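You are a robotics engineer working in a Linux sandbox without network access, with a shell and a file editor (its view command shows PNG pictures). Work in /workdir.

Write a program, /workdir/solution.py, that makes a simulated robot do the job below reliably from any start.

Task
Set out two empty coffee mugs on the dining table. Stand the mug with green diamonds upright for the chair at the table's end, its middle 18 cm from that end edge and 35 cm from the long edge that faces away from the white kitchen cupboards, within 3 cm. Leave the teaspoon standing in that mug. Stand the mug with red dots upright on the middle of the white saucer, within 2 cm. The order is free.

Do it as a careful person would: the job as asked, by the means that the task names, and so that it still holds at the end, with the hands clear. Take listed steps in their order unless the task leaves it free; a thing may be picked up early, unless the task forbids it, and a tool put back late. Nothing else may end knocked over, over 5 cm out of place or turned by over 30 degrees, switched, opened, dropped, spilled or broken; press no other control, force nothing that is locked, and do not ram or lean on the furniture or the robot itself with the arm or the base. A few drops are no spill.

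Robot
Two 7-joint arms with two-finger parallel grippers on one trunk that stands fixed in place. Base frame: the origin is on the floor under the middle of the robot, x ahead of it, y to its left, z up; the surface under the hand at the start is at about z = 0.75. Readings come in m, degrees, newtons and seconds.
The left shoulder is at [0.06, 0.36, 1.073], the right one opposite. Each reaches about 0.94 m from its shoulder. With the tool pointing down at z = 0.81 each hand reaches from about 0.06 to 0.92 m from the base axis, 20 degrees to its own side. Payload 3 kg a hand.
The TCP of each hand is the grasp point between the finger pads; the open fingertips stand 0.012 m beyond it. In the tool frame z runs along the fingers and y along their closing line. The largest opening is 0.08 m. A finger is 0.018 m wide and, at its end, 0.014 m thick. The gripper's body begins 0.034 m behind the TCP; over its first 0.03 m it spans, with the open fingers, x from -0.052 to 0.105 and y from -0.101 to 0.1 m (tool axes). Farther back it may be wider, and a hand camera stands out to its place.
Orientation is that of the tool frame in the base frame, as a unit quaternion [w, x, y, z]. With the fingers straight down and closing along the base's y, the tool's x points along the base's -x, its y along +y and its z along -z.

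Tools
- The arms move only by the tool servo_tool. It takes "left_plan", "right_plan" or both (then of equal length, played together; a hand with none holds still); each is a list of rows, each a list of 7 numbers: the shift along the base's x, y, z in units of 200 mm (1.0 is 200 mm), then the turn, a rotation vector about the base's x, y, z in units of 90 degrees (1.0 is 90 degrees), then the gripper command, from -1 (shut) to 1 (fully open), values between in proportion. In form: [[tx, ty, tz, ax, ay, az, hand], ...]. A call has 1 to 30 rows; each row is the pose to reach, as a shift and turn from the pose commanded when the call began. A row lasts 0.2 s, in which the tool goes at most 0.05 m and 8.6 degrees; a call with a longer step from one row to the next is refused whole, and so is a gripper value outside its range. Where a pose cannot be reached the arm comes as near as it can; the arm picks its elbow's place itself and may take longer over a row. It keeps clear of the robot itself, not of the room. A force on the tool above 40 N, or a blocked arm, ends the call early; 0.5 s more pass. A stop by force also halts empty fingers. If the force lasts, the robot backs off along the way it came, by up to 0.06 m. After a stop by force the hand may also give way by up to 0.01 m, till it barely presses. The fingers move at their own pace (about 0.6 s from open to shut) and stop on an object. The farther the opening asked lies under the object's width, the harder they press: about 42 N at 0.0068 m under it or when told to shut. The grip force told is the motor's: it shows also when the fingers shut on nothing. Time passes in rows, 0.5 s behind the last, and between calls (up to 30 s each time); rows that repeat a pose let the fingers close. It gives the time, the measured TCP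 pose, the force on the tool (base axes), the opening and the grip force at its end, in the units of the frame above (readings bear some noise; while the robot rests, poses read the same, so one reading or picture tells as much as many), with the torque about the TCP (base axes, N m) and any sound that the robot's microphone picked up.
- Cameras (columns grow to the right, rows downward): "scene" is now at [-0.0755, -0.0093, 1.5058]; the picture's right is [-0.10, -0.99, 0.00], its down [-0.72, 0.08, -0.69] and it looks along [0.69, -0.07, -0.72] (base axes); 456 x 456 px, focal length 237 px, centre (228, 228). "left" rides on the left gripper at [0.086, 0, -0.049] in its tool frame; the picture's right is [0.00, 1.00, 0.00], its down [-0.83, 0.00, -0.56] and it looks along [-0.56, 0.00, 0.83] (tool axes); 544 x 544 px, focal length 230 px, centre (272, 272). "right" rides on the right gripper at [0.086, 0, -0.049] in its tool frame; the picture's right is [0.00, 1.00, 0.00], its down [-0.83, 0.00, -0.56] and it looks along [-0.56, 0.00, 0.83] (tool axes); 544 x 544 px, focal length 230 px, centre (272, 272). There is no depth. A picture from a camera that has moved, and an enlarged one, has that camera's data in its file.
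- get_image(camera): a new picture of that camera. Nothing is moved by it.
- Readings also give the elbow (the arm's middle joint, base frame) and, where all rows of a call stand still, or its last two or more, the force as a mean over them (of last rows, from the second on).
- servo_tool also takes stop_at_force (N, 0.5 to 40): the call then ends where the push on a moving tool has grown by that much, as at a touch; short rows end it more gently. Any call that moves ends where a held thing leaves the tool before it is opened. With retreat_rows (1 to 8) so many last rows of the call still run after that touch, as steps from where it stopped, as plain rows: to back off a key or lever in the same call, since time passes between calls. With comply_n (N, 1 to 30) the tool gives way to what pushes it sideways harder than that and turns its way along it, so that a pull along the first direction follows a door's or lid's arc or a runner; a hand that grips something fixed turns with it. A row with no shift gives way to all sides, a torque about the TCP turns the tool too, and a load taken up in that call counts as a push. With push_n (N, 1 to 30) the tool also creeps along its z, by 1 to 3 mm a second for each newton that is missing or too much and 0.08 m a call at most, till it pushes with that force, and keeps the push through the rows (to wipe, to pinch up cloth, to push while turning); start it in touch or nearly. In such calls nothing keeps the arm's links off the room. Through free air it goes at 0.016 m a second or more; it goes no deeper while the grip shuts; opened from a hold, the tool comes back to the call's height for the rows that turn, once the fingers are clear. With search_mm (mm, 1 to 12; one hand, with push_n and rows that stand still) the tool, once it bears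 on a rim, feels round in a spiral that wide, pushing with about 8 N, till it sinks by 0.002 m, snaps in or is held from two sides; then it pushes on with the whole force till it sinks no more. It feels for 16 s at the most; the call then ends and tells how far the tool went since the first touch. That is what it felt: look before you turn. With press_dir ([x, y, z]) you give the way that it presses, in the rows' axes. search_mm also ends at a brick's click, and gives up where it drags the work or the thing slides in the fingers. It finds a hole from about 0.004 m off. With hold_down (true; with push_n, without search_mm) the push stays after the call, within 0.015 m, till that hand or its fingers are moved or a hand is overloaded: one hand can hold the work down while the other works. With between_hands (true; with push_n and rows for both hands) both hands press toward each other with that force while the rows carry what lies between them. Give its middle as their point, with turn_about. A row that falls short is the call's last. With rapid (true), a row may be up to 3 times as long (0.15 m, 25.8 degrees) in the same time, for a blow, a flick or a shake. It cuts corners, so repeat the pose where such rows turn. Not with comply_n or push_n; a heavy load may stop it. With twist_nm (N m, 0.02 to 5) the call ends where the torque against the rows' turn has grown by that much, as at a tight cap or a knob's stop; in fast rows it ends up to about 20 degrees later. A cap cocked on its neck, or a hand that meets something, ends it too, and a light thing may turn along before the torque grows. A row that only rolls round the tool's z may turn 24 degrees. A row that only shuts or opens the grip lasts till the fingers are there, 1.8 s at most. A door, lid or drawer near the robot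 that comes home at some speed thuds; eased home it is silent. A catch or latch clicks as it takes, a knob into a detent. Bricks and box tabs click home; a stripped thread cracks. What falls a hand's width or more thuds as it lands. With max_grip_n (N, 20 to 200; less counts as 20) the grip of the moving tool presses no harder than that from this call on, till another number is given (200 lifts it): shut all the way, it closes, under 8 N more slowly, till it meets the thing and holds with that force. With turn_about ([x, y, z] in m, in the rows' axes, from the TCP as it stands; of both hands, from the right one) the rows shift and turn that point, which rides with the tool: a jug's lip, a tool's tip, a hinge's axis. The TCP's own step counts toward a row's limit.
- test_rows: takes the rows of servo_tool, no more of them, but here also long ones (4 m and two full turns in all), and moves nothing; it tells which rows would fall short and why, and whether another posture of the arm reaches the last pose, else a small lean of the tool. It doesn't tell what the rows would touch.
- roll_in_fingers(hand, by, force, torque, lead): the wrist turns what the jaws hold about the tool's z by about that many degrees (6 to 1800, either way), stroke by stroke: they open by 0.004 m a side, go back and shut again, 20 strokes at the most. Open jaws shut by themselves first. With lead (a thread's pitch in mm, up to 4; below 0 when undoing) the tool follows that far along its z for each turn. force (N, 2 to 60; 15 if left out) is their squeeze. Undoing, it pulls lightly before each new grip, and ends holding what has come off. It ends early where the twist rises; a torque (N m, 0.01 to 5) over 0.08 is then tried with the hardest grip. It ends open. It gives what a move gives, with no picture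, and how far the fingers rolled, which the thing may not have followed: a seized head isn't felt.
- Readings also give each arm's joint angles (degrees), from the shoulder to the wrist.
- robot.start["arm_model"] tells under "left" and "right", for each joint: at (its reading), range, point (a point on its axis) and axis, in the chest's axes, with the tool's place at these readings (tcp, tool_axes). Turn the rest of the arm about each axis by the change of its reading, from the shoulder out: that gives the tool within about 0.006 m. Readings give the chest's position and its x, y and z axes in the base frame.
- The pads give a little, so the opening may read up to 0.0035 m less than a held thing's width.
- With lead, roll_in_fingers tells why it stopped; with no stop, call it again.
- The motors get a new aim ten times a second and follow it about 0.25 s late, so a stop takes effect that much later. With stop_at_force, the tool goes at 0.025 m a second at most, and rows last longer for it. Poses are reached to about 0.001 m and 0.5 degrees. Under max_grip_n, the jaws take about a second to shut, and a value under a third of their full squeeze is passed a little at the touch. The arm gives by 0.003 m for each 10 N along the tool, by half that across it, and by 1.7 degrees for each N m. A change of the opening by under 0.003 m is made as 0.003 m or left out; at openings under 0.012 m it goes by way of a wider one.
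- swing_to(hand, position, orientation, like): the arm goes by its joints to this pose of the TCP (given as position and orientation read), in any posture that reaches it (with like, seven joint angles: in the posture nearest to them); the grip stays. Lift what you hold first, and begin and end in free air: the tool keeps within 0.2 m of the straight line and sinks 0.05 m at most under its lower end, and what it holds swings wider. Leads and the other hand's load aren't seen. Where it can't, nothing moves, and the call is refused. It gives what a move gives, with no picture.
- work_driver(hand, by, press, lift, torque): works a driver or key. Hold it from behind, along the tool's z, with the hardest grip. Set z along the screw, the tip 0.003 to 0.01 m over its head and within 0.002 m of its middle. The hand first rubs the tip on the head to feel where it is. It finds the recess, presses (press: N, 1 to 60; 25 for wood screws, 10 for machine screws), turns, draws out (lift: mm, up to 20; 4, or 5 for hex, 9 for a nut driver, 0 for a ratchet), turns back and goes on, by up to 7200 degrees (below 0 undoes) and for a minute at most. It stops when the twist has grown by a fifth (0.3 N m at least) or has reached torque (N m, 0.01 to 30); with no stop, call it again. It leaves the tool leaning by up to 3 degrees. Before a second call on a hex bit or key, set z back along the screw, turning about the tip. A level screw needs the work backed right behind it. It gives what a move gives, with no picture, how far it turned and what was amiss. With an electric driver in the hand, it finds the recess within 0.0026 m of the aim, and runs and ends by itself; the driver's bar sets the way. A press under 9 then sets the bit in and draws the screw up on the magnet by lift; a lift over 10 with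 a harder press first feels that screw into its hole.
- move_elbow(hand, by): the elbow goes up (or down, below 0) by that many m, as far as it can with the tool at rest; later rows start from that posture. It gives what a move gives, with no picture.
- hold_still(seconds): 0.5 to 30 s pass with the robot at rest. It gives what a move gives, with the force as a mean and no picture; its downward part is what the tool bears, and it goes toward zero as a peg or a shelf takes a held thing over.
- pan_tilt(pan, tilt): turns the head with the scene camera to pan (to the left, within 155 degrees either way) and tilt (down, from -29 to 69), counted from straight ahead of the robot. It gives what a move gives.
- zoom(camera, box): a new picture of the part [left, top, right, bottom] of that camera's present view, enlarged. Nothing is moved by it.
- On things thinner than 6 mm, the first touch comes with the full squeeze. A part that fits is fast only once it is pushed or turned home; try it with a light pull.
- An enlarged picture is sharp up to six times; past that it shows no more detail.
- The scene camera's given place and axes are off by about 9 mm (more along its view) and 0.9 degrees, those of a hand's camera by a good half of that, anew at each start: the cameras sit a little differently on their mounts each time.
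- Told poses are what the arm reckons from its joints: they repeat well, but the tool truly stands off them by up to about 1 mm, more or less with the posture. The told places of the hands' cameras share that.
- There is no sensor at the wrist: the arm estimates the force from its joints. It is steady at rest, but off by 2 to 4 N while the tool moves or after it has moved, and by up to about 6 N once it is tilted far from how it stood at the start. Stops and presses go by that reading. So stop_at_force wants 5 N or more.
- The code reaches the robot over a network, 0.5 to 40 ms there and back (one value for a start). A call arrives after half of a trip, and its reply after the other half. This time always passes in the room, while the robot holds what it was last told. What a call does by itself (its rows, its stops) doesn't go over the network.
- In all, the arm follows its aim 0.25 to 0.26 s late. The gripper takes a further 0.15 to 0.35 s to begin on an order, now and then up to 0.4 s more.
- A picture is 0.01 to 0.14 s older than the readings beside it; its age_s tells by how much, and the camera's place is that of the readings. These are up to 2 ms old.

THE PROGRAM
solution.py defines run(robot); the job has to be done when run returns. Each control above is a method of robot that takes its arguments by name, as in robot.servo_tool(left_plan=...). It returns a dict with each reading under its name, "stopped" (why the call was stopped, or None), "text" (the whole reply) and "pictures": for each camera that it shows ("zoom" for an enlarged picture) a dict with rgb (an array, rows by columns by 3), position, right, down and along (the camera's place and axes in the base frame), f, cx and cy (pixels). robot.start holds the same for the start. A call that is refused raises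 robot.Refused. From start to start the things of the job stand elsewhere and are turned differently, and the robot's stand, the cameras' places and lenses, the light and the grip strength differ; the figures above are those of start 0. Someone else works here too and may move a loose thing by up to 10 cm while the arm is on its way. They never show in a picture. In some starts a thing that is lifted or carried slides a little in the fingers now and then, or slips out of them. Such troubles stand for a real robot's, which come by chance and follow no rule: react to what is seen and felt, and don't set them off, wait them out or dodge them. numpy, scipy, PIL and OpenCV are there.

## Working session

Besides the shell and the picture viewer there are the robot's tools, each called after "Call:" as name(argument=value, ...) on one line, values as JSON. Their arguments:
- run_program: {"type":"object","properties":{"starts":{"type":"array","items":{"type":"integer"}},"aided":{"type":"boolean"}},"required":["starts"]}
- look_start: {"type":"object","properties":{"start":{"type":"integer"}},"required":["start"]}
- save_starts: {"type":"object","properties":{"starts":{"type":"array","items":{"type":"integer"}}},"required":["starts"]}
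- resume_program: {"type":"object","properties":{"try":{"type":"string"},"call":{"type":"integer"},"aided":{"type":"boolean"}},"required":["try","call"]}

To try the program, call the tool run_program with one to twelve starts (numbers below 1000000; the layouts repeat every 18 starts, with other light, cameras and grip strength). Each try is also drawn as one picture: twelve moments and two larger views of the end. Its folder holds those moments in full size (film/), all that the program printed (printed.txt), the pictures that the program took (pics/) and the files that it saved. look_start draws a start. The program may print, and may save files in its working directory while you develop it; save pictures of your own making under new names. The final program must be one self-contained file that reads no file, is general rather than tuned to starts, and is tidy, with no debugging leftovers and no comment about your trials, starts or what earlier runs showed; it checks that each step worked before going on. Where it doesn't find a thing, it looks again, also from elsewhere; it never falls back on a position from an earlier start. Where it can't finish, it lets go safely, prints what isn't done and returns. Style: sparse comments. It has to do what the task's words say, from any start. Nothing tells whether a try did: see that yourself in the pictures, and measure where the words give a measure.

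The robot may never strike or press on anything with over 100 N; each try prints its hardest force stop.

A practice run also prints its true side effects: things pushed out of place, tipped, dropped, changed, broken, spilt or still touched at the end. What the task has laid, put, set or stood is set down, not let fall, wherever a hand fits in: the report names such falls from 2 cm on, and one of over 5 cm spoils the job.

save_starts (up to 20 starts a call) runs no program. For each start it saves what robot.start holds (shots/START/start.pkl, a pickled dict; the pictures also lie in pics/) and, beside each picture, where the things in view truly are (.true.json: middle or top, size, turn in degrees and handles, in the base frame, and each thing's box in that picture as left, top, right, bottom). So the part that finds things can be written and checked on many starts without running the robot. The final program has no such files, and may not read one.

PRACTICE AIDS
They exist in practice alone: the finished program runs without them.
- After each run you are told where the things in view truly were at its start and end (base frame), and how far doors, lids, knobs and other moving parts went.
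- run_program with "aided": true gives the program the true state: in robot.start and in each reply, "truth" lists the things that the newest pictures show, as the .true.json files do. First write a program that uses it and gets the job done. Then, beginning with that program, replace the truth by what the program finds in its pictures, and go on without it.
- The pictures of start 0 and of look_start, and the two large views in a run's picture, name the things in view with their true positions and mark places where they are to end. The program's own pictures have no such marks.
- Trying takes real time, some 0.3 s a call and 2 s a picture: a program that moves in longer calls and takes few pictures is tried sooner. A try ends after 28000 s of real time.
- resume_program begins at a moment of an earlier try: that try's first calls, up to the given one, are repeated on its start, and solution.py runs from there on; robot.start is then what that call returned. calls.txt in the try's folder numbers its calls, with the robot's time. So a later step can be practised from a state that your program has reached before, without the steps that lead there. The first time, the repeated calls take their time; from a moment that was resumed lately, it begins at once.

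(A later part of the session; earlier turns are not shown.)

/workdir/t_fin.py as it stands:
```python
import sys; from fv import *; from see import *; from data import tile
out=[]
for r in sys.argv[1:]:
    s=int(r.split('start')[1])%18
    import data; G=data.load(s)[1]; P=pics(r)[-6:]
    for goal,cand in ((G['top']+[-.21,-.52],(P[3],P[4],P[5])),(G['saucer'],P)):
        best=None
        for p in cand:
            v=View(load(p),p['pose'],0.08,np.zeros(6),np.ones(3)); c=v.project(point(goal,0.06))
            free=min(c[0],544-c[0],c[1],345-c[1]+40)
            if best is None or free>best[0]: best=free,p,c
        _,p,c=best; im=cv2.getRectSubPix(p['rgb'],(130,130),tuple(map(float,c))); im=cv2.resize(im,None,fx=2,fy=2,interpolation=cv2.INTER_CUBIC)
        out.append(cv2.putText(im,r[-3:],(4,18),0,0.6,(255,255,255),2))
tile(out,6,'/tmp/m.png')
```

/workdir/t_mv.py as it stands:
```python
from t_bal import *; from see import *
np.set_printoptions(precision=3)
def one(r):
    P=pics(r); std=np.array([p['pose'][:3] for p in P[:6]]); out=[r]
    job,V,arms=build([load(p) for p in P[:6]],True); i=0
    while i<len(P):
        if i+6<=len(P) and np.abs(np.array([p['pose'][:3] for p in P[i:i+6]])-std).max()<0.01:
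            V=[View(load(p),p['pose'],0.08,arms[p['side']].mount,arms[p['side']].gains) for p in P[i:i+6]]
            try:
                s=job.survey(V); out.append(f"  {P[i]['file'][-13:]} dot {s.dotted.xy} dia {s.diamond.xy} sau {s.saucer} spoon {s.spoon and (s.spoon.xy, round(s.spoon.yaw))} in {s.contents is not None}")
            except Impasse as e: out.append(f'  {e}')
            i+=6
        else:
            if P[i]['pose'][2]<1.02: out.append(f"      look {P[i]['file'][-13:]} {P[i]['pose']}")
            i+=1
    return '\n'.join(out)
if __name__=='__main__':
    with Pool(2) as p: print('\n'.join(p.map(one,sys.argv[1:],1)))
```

View /tmp/m.png

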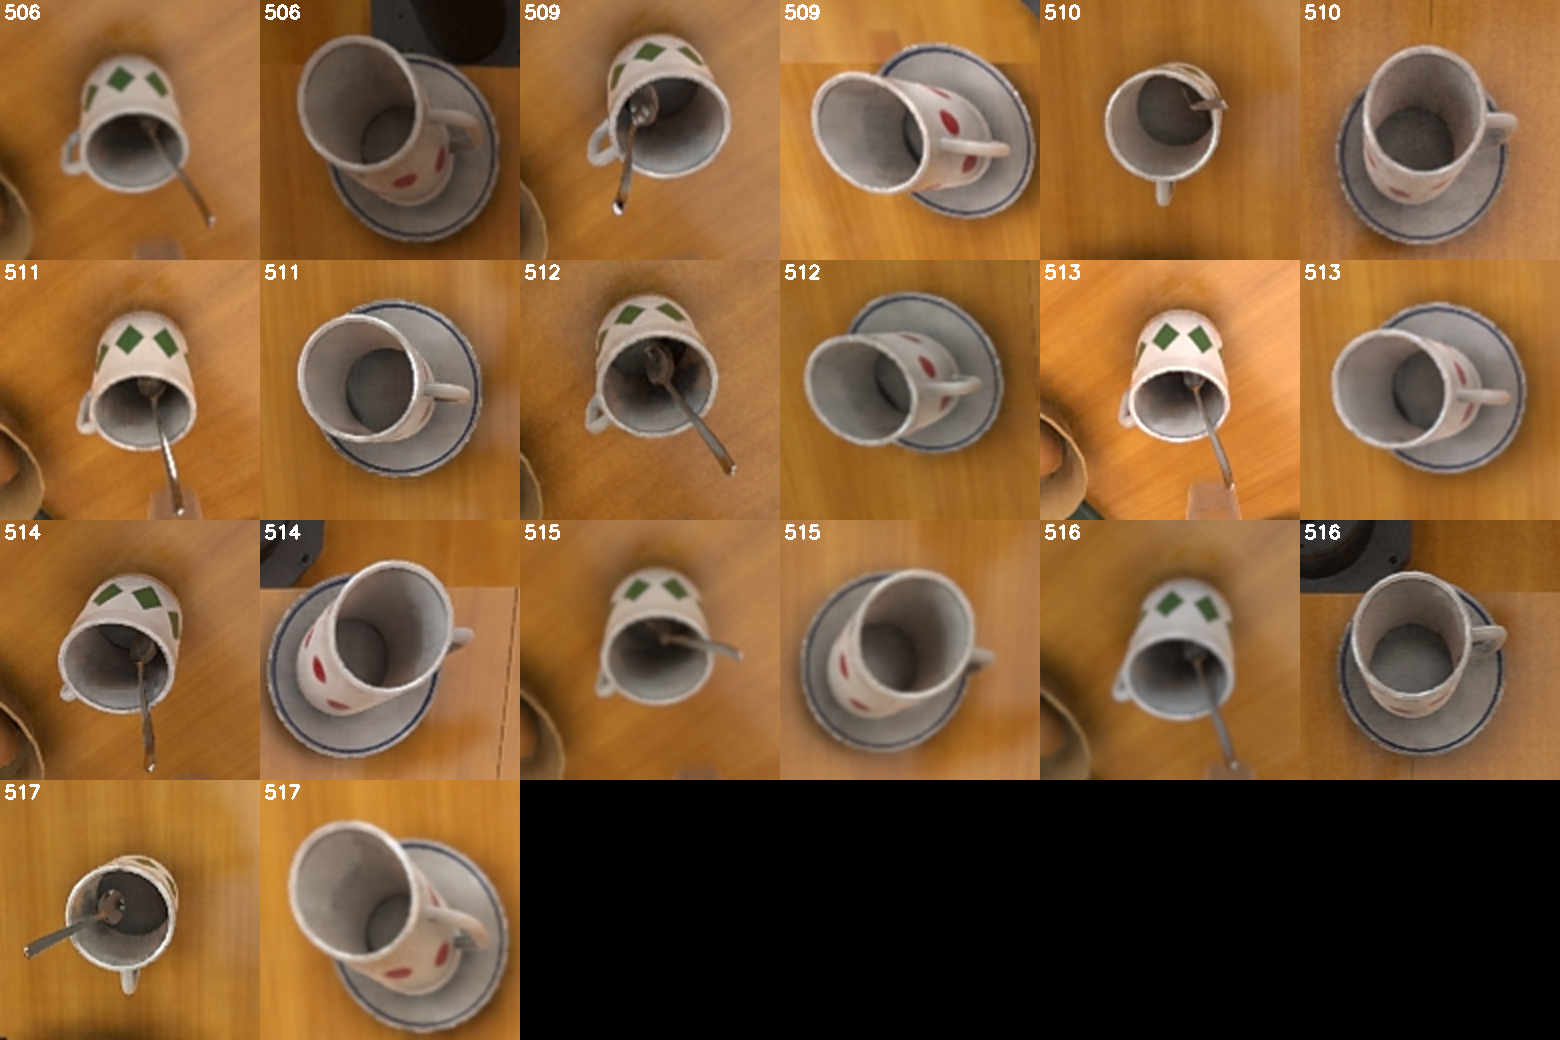

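Call:
run_program(starts=[518,519,520,521,522,523,524,525,526])

```text
start 518: the program ran to its end; ended at 289 s after 162 calls; force stops 0; side effects: none; picture: runs/035_start518/film.png
truly, at the start (base frame, m): diamond mug middle [0.682, -0.16, 0.794], turned 0.0 degrees; east half dining table top top [0.96, 0.3, 0.75], turned -90.0 degrees; teaspoon middle [0.701, 0.088, 0.757], turned -135.0 degrees; dotted mug middle [0.72, 0.277, 0.794], turned 90.0 degrees; saucer middle [0.48, -0.103, 0.761], turned 95.0 degrees; kitchen scale tare button middle [0.814, 0.095, 0.769], slid to -0.0 (shut 0.0, open 0.002); drinking glass middle [0.75, 0.45, 0.795], turned -90.0 degrees; kitchen scale middle [0.9, 0.15, 0.759], turned -90.0 degrees; drinking glass middle [0.85, -0.03, 0.795], turned -90.0 degrees
truly, at the end (base frame, m): diamond mug middle [0.758, -0.224, 0.794], turned -7.0 degrees; east half dining table top top [0.96, 0.3, 0.75], turned -90.0 degrees; teaspoon middle [0.749, -0.193, 0.823], turned -102.0 degrees; dotted mug middle [0.482, -0.097, 0.802], turned 82.0 degrees; saucer middle [0.48, -0.103, 0.761], turned 95.0 degrees; drinking glass middle [0.75, 0.45, 0.795], turned -90.0 degrees; candle lighter igniter middle [0.749, 0.622, 0.889], slid to -0.0 (shut 0.0, open 0.003)
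truly, parts that move: kitchen scale tare button slides from 0 (shut) to 2 (open) mm: -0 at the start, -0 to -0 on the way, -0 at the end; candle lighter gas slider slides from 0 (shut) to 12 (open) mm: 0 at the start, 0 to 0 on the way, 0 at the end; candle lighter igniter slides from 0 (shut) to 3 (open) mm: -0 at the start, -0 to -0 on the way, -0 at the end; soda maker head slides from 0 (shut) to 52 (open) mm: 0.2 at the start, 0.2 to 0.2 on the way, 0.2 at the end
Looking again: the mug is not where it was seen
Done.

start 519: the program ran to its end; ended at 476 s after 226 calls; force stops 0; side effects: none; picture: runs/035_start519/film.png
truly, at the start (base frame, m): diamond mug middle [0.57, -0.145, 0.794], turned 0.0 degrees; east half dining table top top [1.01, 0.25, 0.75], turned -90.0 degrees; teaspoon middle [0.761, -0.115, 0.757], turned 171.0 degrees; dotted mug middle [0.748, 0.154, 0.794], turned 90.0 degrees; saucer middle [0.571, 0.059, 0.761], turned 17.0 degrees
truly, at the end (base frame, m): diamond mug middle [0.807, -0.267, 0.794], turned 6.0 degrees; east half dining table top top [1.01, 0.25, 0.75], turned -90.0 degrees; teaspoon middle [0.795, -0.239, 0.823], turned -96.0 degrees; dotted mug middle [0.569, 0.066, 0.802], turned 94.0 degrees; saucer middle [0.571, 0.059, 0.761], turned 17.0 degrees
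truly, parts that move: candle lighter igniter slides from 0 (shut) to 3 (open) mm: -0 at the start, -0 to -0 on the way, -0 at the end; candle lighter gas slider slides from 0 (shut) to 12 (open) mm: 0 at the start, 0 to 0 on the way, 0 at the end; kitchen scale tare button slides from 0 (shut) to 2 (open) mm: -0 at the start, -0 to -0 on the way, -0 at the end; soda maker head slides from 0 (shut) to 52 (open) mm: 0.2 at the start, 0.2 to 0.2 on the way, 0.2 at the end
Looking again: the mug is not where it was seen
Looking again: stopped in row 3 (right hand): the held thing left the tool; the commanded pose is now the measured one
Done.

start 520: the program ran to its end; ended at 403 s after 175 calls; force stops 0; side effects: none; picture: runs/035_start520/film.png
truly, at the start (base frame, m): diamond mug middle [0.623, -0.266, 0.794], turned 0.0 degrees; east half dining table top top [0.96, 0.25, 0.75], turned -90.0 degrees; teaspoon middle [0.718, -0.047, 0.757], turned 74.0 degrees; dotted mug middle [0.729, 0.11, 0.794], turned 90.0 degrees; saucer middle [0.502, 0.038, 0.761], turned 63.0 degrees
truly, at the end (base frame, m): diamond mug middle [0.762, -0.269, 0.794], turned -3.0 degrees; east half dining table top top [0.96, 0.25, 0.75], turned -90.0 degrees; teaspoon middle [0.74, -0.239, 0.823], turned -82.0 degrees; dotted mug middle [0.504, 0.044, 0.802], turned 82.0 degrees; saucer middle [0.502, 0.038, 0.761], turned 63.0 degrees; drinking glass middle [0.75, 0.4, 0.795], turned -90.0 degrees
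truly, parts that move: candle lighter igniter slides from 0 (shut) to 3 (open) mm: -0 at the start, -0 to -0 on the way, -0 at the end; candle lighter gas slider slides from 0 (shut) to 12 (open) mm: 0 at the start, 0 to 0 on the way, 0 at the end; kitchen scale tare button slides from 0 (shut) to 2 (open) mm: -0 at the start, -0 to -0 on the way, -0 at the end; soda maker head slides from 0 (shut) to 52 (open) mm: 0.2 at the start, 0.2 to 0.2 on the way, 0.2 at the end
Done.

start 521: the program ran to its end; ended at 295 s after 164 calls; force stops 0; side effects: none; picture: runs/035_start521/film.png
truly, at the start (base frame, m): diamond mug middle [0.606, -0.116, 0.794], turned 0.0 degrees; east half dining table top top [0.96, 0.3, 0.75], turned -90.0 degrees; teaspoon middle [0.686, 0.059, 0.757], turned 50.0 degrees; dotted mug middle [0.695, 0.255, 0.794], turned 90.0 degrees; saucer middle [0.528, 0.177, 0.761], turned -9.0 degrees
truly, at the end (base frame, m): diamond mug middle [0.759, -0.218, 0.794], turned -5.0 degrees; east half dining table top top [0.96, 0.3, 0.75], turned -90.0 degrees; teaspoon middle [0.749, -0.188, 0.823], turned -88.0 degrees; dotted mug middle [0.529, 0.185, 0.802], turned 83.0 degrees; saucer middle [0.528, 0.177, 0.761], turned -9.0 degrees; drinking glass middle [0.75, 0.45, 0.795], turned -90.0 degrees; candle lighter igniter middle [0.749, 0.622, 0.889], slid to -0.0 (shut 0.0, open 0.003)
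truly, parts that move: candle lighter igniter slides from 0 (shut) to 3 (open) mm: -0 at the start, -0 to -0 on the way, -0 at the end; candle lighter gas slider slides from 0 (shut) to 12 (open) mm: 0 at the start, 0 to 0 on the way, 0 at the end; kitchen scale tare button slides from 0 (shut) to 2 (open) mm: -0 at the start, -0 to -0 on the way, -0 at the end; soda maker head slides from 0 (shut) to 52 (open) mm: 0.2 at the start, 0.2 to 0.2 on the way, 0.2 at the end
Looking again: the spoon is not where it was seen
Done.

start 522: the program ran to its end; ended at 596 s after 254 calls; force stops 0; side effects: none; picture: runs/035_start522/film.png
truly, at the start (base frame, m): diamond mug middle [0.584, -0.192, 0.794], turned 0.0 degrees; east half dining table top top [0.96, 0.35, 0.75], turned -90.0 degrees; teaspoon middle [0.753, -0.03, 0.757], turned -77.0 degrees; dotted mug middle [0.67, 0.207, 0.794], turned 90.0 degrees; saucer middle [0.579, 0.038, 0.761], turned -63.0 degrees; kitchen scale tare button middle [0.814, 0.145, 0.769], slid to -0.0 (shut 0.0, open 0.002); drinking glass middle [0.85, 0.02, 0.795], turned -90.0 degrees; drinking glass middle [0.75, 0.5, 0.795], turned -90.0 degrees; kitchen scale middle [0.9, 0.2, 0.759], turned -90.0 degrees
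truly, at the end (base frame, m): diamond mug middle [0.763, -0.17, 0.794], turned 4.0 degrees; east half dining table top top [0.96, 0.35, 0.75], turned -90.0 degrees; teaspoon middle [0.731, -0.147, 0.823], turned -63.0 degrees; dotted mug middle [0.577, 0.05, 0.802], turned 88.0 degrees; saucer middle [0.579, 0.038, 0.761], turned -63.0 degrees
truly, parts that move: kitchen scale tare button slides from 0 (shut) to 2 (open) mm: -0 at the start, -0 to -0 on the way, -0 at the end; soda maker head slides from 0 (shut) to 52 (open) mm: 0.2 at the start, 0.2 to 0.2 on the way, 0.2 at the end; candle lighter igniter slides from 0 (shut) to 3 (open) mm: -0 at the start, -0 to -0 on the way, -0 at the end; candle lighter gas slider slides from 0 (shut) to 12 (open) mm: 0 at the start, 0 to 0 on the way, 0 at the end; soda maker gas button slides from 0 (shut) to 8 (open) mm: -0 at the start, -0 to -0 on the way, -0 at the end
Looking again: the spoon is not where it was seen
Done.

start 523: the program ran to its end; ended at 344 s after 167 calls; force stops 0; side effects: none; picture: runs/035_start523/film.png
truly, at the start (base frame, m): diamond mug middle [0.461, -0.18, 0.794], turned 0.0 degrees; east half dining table top top [0.96, 0.25, 0.75], turned -90.0 degrees; teaspoon middle [0.683, -0.079, 0.757], turned -35.0 degrees; dotted mug middle [0.708, 0.046, 0.794], turned 90.0 degrees; saucer middle [0.508, -0.003, 0.761], turned -123.0 degrees; kitchen scale tare button middle [0.814, 0.045, 0.769], slid to -0.0 (shut 0.0, open 0.002); drinking glass middle [0.75, 0.4, 0.795], turned -90.0 degrees
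truly, at the end (base frame, m): diamond mug middle [0.762, -0.274, 0.794], turned 1.0 degrees; east half dining table top top [0.96, 0.25, 0.75], turned -90.0 degrees; teaspoon middle [0.751, -0.245, 0.823], turned -96.0 degrees; dotted mug middle [0.5, 0.006, 0.802], turned 99.0 degrees; saucer middle [0.508, -0.003, 0.761], turned -123.0 degrees; drinking glass middle [0.75, 0.4, 0.795], turned -90.0 degrees
truly, parts that move: kitchen scale tare button slides from 0 (shut) to 2 (open) mm: -0 at the start, -0 to -0 on the way, -0 at the end; candle lighter igniter slides from 0 (shut) to 3 (open) mm: -0 at the start, -0 to -0 on the way, -0 at the end; candle lighter gas slider slides from 0 (shut) to 12 (open) mm: 0 at the start, 0 to 0 on the way, 0 at the end; soda maker head slides from 0 (shut) to 52 (open) mm: 0.2 at the start, 0.2 to 0.2 on the way, 0.2 at the end; soda maker gas button slides from 0 (shut) to 8 (open) mm: -0 at the start, -0 to -0 on the way, -0 at the end
Looking again: the spoon is not where it was seen
Done.

start 524: the program ran to its end; ended at 256 s after 144 calls; force stops 0; side effects: none; picture: runs/035_start524/film.png
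truly, at the start (base frame, m): diamond mug middle [0.525, -0.129, 0.794], turned 0.0 degrees; east half dining table top top [0.96, 0.35, 0.75], turned -90.0 degrees; teaspoon middle [0.67, 0.029, 0.757], turned -46.0 degrees; dotted mug middle [0.687, 0.243, 0.794], turned 90.0 degrees; saucer middle [0.478, 0.092, 0.761], turned 41.0 degrees; cardamom bun middle [0.939, -0.177, 0.775]
truly, at the end (base frame, m): diamond mug middle [0.766, -0.17, 0.794], turned 0.0 degrees; east half dining table top top [0.96, 0.35, 0.75], turned -90.0 degrees; teaspoon middle [0.735, -0.144, 0.823], turned -60.0 degrees; dotted mug middle [0.481, 0.099, 0.802], turned 82.0 degrees; saucer middle [0.478, 0.092, 0.761], turned 41.0 degrees
truly, parts that move: candle lighter igniter slides from 0 (shut) to 3 (open) mm: -0 at the start, -0 to -0 on the way, -0 at the end; candle lighter gas slider slides from 0 (shut) to 12 (open) mm: 0 at the start, 0 to 0 on the way, 0 at the end; kitchen scale tare button slides from 0 (shut) to 2 (open) mm: -0 at the start, -0 to -0 on the way, -0 at the end; soda maker head slides from 0 (shut) to 52 (open) mm: 0.2 at the start, 0.2 to 0.2 on the way, 0.2 at the end
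Done.

start 525: the program ran to its end; ended at 476 s after 217 calls; force stops 0; side effects: none; picture: runs/035_start525/film.png
truly, at the start (base frame, m): diamond mug middle [0.663, -0.161, 0.794], turned 0.0 degrees; east half dining table top top [0.96, 0.3, 0.75], turned -90.0 degrees; teaspoon middle [0.77, -0.077, 0.757], turned 80.0 degrees; dotted mug middle [0.703, 0.086, 0.794], turned 90.0 degrees; saucer middle [0.483, 0.064, 0.761], turned 140.0 degrees; kitchen scale tare button middle [0.814, 0.095, 0.769], slid to -0.0 (shut 0.0, open 0.002); drinking glass middle [0.85, -0.03, 0.795], turned -90.0 degrees
truly, at the end (base frame, m): diamond mug middle [0.762, -0.223, 0.794], turned -8.0 degrees; east half dining table top top [0.96, 0.3, 0.75], turned -90.0 degrees; teaspoon middle [0.732, -0.194, 0.823], turned -69.0 degrees; dotted mug middle [0.489, 0.071, 0.802], turned 82.0 degrees; saucer middle [0.483, 0.064, 0.761], turned 140.0 degrees; drinking glass middle [0.75, 0.45, 0.795], turned -90.0 degrees
truly, parts that move: kitchen scale tare button slides from 0 (shut) to 2 (open) mm: -0 at the start, -0 to -0 on the way, -0 at the end; candle lighter gas slider slides from 0 (shut) to 12 (open) mm: 0 at the start, 0 to 0 on the way, 0 at the end; soda maker head slides from 0 (shut) to 52 (open) mm: 0.2 at the start, 0.2 to 0.2 on the way, 0.2 at the end; candle lighter igniter slides from 0 (shut) to 3 (open) mm: -0 at the start, -0 to -0 on the way, -0 at the end; soda maker gas button slides from 0 (shut) to 8 (open) mm: -0 at the start, -0 to -0 on the way, -0 at the end
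Done.

start 526: the program ran to its end; ended at 563 s after 254 calls; force stops 0; side effects: none; picture: runs/035_start526/film.png
truly, at the start (base frame, m): diamond mug middle [0.544, -0.145, 0.794], turned 0.0 degrees; east half dining table top top [0.96, 0.3, 0.75], turned -90.0 degrees; teaspoon middle [0.745, -0.056, 0.757], turned 96.0 degrees; dotted mug middle [0.738, 0.131, 0.794], turned 90.0 degrees; saucer middle [0.535, 0.026, 0.761], turned 14.0 degrees
truly, at the end (base frame, m): diamond mug middle [0.761, -0.221, 0.794], turned 3.0 degrees; east half dining table top top [0.96, 0.3, 0.75], turned -90.0 degrees; teaspoon middle [0.739, -0.193, 0.824], turned -83.0 degrees; dotted mug middle [0.535, 0.035, 0.802], turned 82.0 degrees; saucer middle [0.535, 0.026, 0.761], turned 14.0 degrees; drinking glass middle [0.75, 0.45, 0.795], turned -90.0 degrees
truly, parts that move: candle lighter igniter slides from 0 (shut) to 3 (open) mm: -0 at the start, -0 to -0 on the way, -0 at the end; candle lighter gas slider slides from 0 (shut) to 12 (open) mm: 0 at the start, 0 to 0 on the way, 0 at the end; kitchen scale tare button slides from 0 (shut) to 2 (open) mm: -0 at the start, -0 to -0 on the way, -0 at the end; soda maker head slides from 0 (shut) to 52 (open) mm: 0.2 at the start, 0.2 to 0.2 on the way, 0.2 at the end
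Looking again: the mug is not where it was seen
Looking again: stopped in row 5 (right hand): the held thing left the tool; the commanded pose is now the measured one
Looking again: stopped in row 4 (left hand): the held thing left the tool; the commanded pose is now the measured one
Done.
```

```bash
cd /workdir && python t_fin.py $(ls runs | grep ^035) && python t_mv.py 034_start516 035_start519 035_start526 | cut -c1-150; cmp solution.py runs/035_start526/solution.py && cmp solution.py runs/034_start506/solution.py && echo same_file; grep -n -i "debug\|pickle\|open(\|truth" solution.py; grep -n "#" solution.py | grep -v -- "-----"; awk 'length>100' solution.py | wc -l
```

```text
034_start516
  /004_left.png dot [0.722 0.138] dia [ 0.494 -0.205] sau [0.522 0.228] spoon (array([0.788, 0.005]), 99) in False
      look /020_left.png [ 0.729  0.104  0.921 11.511  0.088 -0.207]
      look /023_left.png [ 0.731  0.103  0.862 12.011  0.063 -0.217]
      look /031_left.png [ 0.53   0.187  0.863 11.958  0.301 -0.257]
  /043_left.png dot [0.52  0.218] dia [ 0.494 -0.205] sau [0.522 0.228] spoon (array([ 0.789, -0.001]), 98) in False
      look 065_right.png [ 0.6   -0.261  1.02  74.886 -6.832 -0.342]
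      look 075_right.png [ 0.493 -0.167  0.92   0.017  0.174  0.023]
      look 077_right.png [ 0.497 -0.169  0.862  0.063  0.188  0.033]
  /095_left.png dot [0.52  0.218] dia [ 0.794 -0.206] sau [0.522 0.228] spoon (array([ 0.789, -0.001]), 98) in False
      look 116_right.png [ 0.6   -0.26   1.02  75.019 -6.731 -0.291]
      look /126_left.png [  0.782   0.044   0.864 -82.341 -12.078   0.09 ]
      look /128_left.png [  0.782   0.045   0.794 -80.466 -11.706  -0.033]
  /146_left.png dot [0.52  0.218] dia [ 0.794 -0.206] sau [0.522 0.227] spoon (array([0.724, 0.031]), 74) in False
      look /160_left.png [ 0.737  0.075  0.862 57.637  0.196 -0.13 ]
      look /163_left.png [ 0.741  0.071  0.792 57.147  0.207 -0.092]
  /179_left.png dot [0.52  0.218] dia [ 0.794 -0.207] sau [0.522 0.227] spoon (array([ 0.669, -0.008]), 318) in False
      look 194_right.png [  0.648   0.011   0.865 136.946  30.098   0.018]
      look 196_right.png [  0.648   0.011   0.795 136.539  30.288  -0.192]
      look 208_right.png [  0.789  -0.18    0.959  99.703 -45.797  -0.199]
  /220_left.png dot [0.52  0.219] dia [ 0.794 -0.207] sau [0.522 0.227] spoon None in True
035_start519
  /005_left.png dot [0.747 0.141] dia [ 0.553 -0.144] sau [0.574 0.059] spoon (array([ 0.761, -0.114]), 172) in False
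      look /020_left.png [0.754 0.103 0.921 8.015 0.136 0.06 ]
      look /023_left.png [0.754 0.101 0.862 8.008 0.141 0.076]
  /030_left.png dot [0.75  0.041] dia [ 0.553 -0.144] sau [0.574 0.059] spoon (array([ 0.768, -0.113]), 172) in False
      look /046_left.png [  0.729   0.011   0.921 -35.896   0.481  -0.105]
      look /049_left.png [  0.733   0.01    0.862 -36.383   0.003   0.152]
      look /057_left.png [  0.554   0.025   0.863 -35.744   0.616   0.024]
  /069_left.png dot [0.569 0.051] dia [ 0.553 -0.144] sau [0.574 0.06 ] spoon (array([ 0.768, -0.113]), 172) in False
      look 084_right.png [ 0.552 -0.182  0.92  -0.395  0.332 -0.291]
      look 086_right.png [ 0.553 -0.181  0.861  0.077  0.333  0.156]
  /104_left.png dot [0.568 0.051] dia [ 0.789 -0.268] sau [0.574 0.059] spoon (array([ 0.767, -0.113]), 172) in False
      look 119_right.png [ 0.721 -0.107  0.861 -8.258  0.2   -0.207]
      look 121_right.png [ 0.713 -0.108  0.792 -7.755  0.189  0.269]
  /136_left.png dot [0.568 0.051] dia [ 0.79  -0.268] sau [0.574 0.059] spoon (array([ 0.764, -0.113]), 172) in False
      look 151_right.png [ 0.718 -0.106  0.863  7.251  0.097 -0.001]
      look 153_right.png [ 0.712 -0.109  0.791  7.264  0.155 -0.024]
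  /172_left.png dot [0.568 0.051] dia [ 0.789 -0.268] sau [0.574 0.06 ] spoon (array([ 0.607, -0.195]), 290) in False
      look 187_right.png [  0.609  -0.198   0.863 109.272   0.342  -0.312]
      look 189_right.png [  0.61   -0.202   0.792 109.709   0.076   0.145]
  /206_left.png dot [0.569 0.052] dia [ 0.79  -0.268] sau [0.574 0.06 ] spoon (array([ 0.638, -0.237]), 301) in False
      look 220_right.png [  0.625  -0.215   0.865 120.631  30.337   0.097]
      look 222_right.png [  0.627  -0.216   0.796 119.089  29.912  -0.174]
      look 234_right.png [  0.794  -0.241   0.961  79.701 -45.918   0.008]
  /247_left.png dot [0.568 0.051] dia [ 0.789 -0.267] sau [0.574 0.059] spoon None in True
035_start526
  /005_left.png dot [0.738 0.117] dia [ 0.528 -0.144] sau [0.534 0.028] spoon (array([ 0.744, -0.053]), 96) in False
      look /021_left.png [  0.718   0.086   0.92  -31.763   0.01    0.011]
      look /024_left.png [  0.72    0.084   0.862 -32.249   0.033  -0.005]
  /031_left.png dot [0.72  0.178] dia [ 0.528 -0.144] sau [0.534 0.028] spoon (array([ 0.743, -0.052]), 95) in False
      look /047_left.png [ 0.739  0.145  0.92  32.16   0.383  0.355]
      look /050_left.png [ 0.74   0.146  0.862 32.127 -0.01   0.252]
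      look /058_left.png [ 0.553 -0.009  0.864 32.099  0.091 -0.075]
  /070_left.png dot [0.533 0.023] dia [ 0.528 -0.144] sau [0.533 0.027] spoon (array([ 0.744, -0.053]), 95) in False
      look 093_right.png [ 0.599 -0.261  1.02  75.084 -7.141 -0.192]
      look 102_right.png [ 0.528 -0.179  0.92   0.117  0.048 -0.091]
      look 104_right.png [ 0.528 -0.18   0.862  0.125  0.069 -0.124]
  /122_left.png dot [0.532 0.022] dia [ 0.744 -0.22 ] sau [0.533 0.026] spoon (array([ 0.744, -0.053]), 94) in False
      look /136_left.png [  0.579   0.34    1.019 -75.209  -6.848   0.235]
      look 143_right.png [ 0.599 -0.261  1.02  74.865 -6.917  0.023]
      look 153_right.png [  0.74   -0.005   0.862 -54.72    0.078   0.017]
      look 155_right.png [  0.738  -0.008   0.791 -53.166   0.09   -0.073]
  /174_left.png dot [0.533 0.022] dia [ 0.744 -0.22 ] sau [0.533 0.026] spoon (array([ 0.565, -0.226]), 260) in False
      look 188_right.png [ 0.569 -0.2    0.866 79.491 30.098 -0.119]
      look 190_right.png [ 0.569 -0.201  0.795 77.912 30.106 -0.169]
  /205_left.png dot [0.532 0.023] dia [ 0.744 -0.22 ] sau [0.533 0.027] spoon (array([ 0.58 , -0.159]), 257) in False
      look /220_left.png [   0.585   -0.134    0.862 -102.448    0.328   -0.239]
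      look /222_left.png [   0.584   -0.137    0.792 -102.981    0.462    0.2  ]
  /237_left.png dot [0.532 0.022] dia [ 0.744 -0.221] sau [0.533 0.026] spoon (array([ 0.566, -0.202]), 286) in False
      look 251_right.png [  0.559  -0.176   0.865 105.872  24.094  -0.274]
      look 253_right.png [  0.558  -0.177   0.794 105.911  24.059  -0.226]
      look 264_right.png [  0.739  -0.193   0.961  99.894 -51.87    0.164]
  /277_left.png dot [0.532 0.022] dia [ 0.744 -0.221] sau [0.533 0.026] spoon None in True
same_file
21:# The teaspoon from handle end to tip: place along it, half width, height when it lies.
29:WHITE = np.array([1.0, 0.93, 0.88])  # the colour of china in a balanced picture
31:OFF_CENTRE = 0.005  # a mug with its handle has its middle a little off its axis
32:EDGE_INSET = 0.004  # the table's near edge shows a little inside its true place
1341:        squeeze = GENTLE if plan.hold.along > NECK else FIRM  # a hard squeeze can fling the bowl
0
```

View /tmp/m.png

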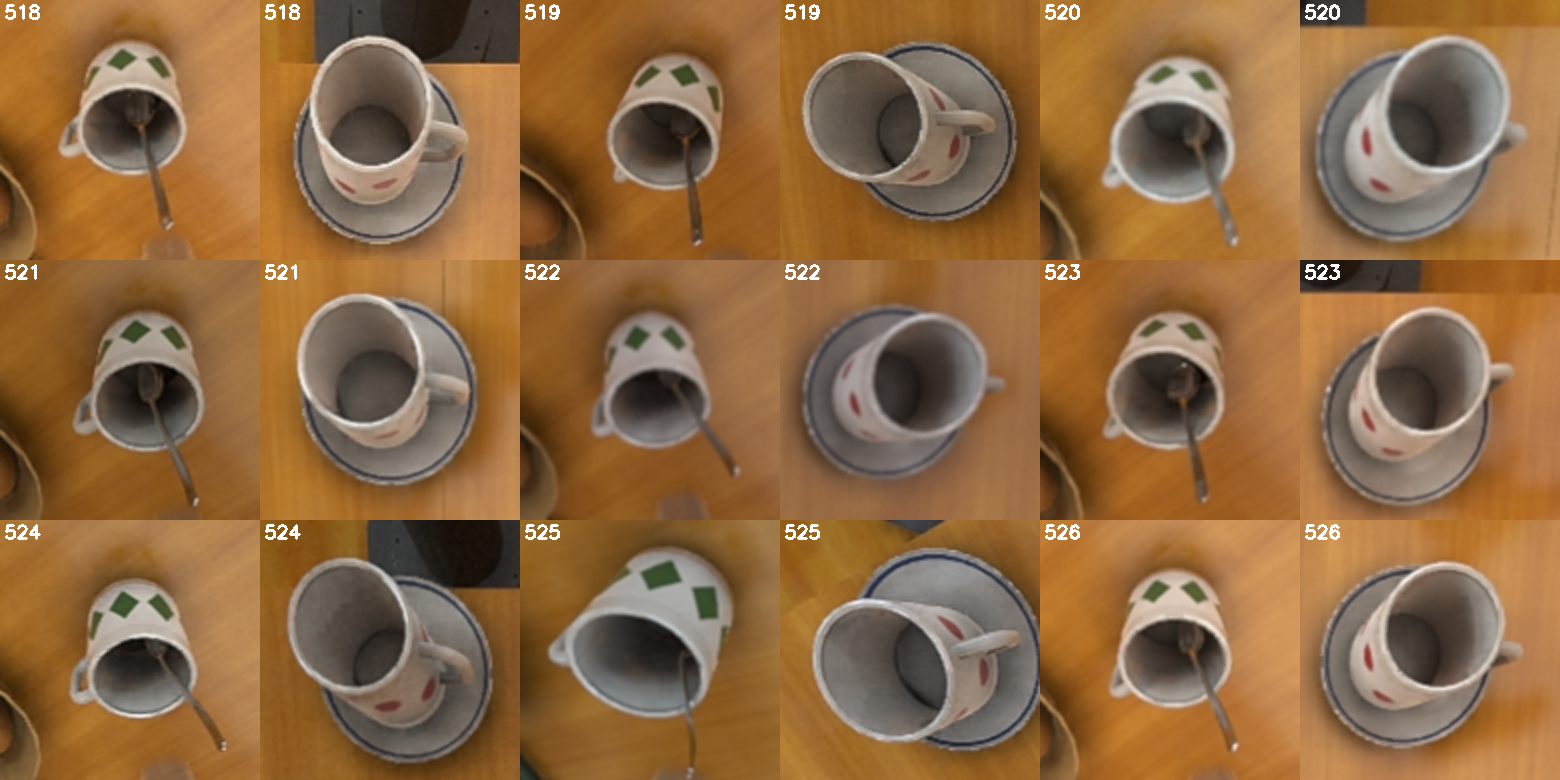

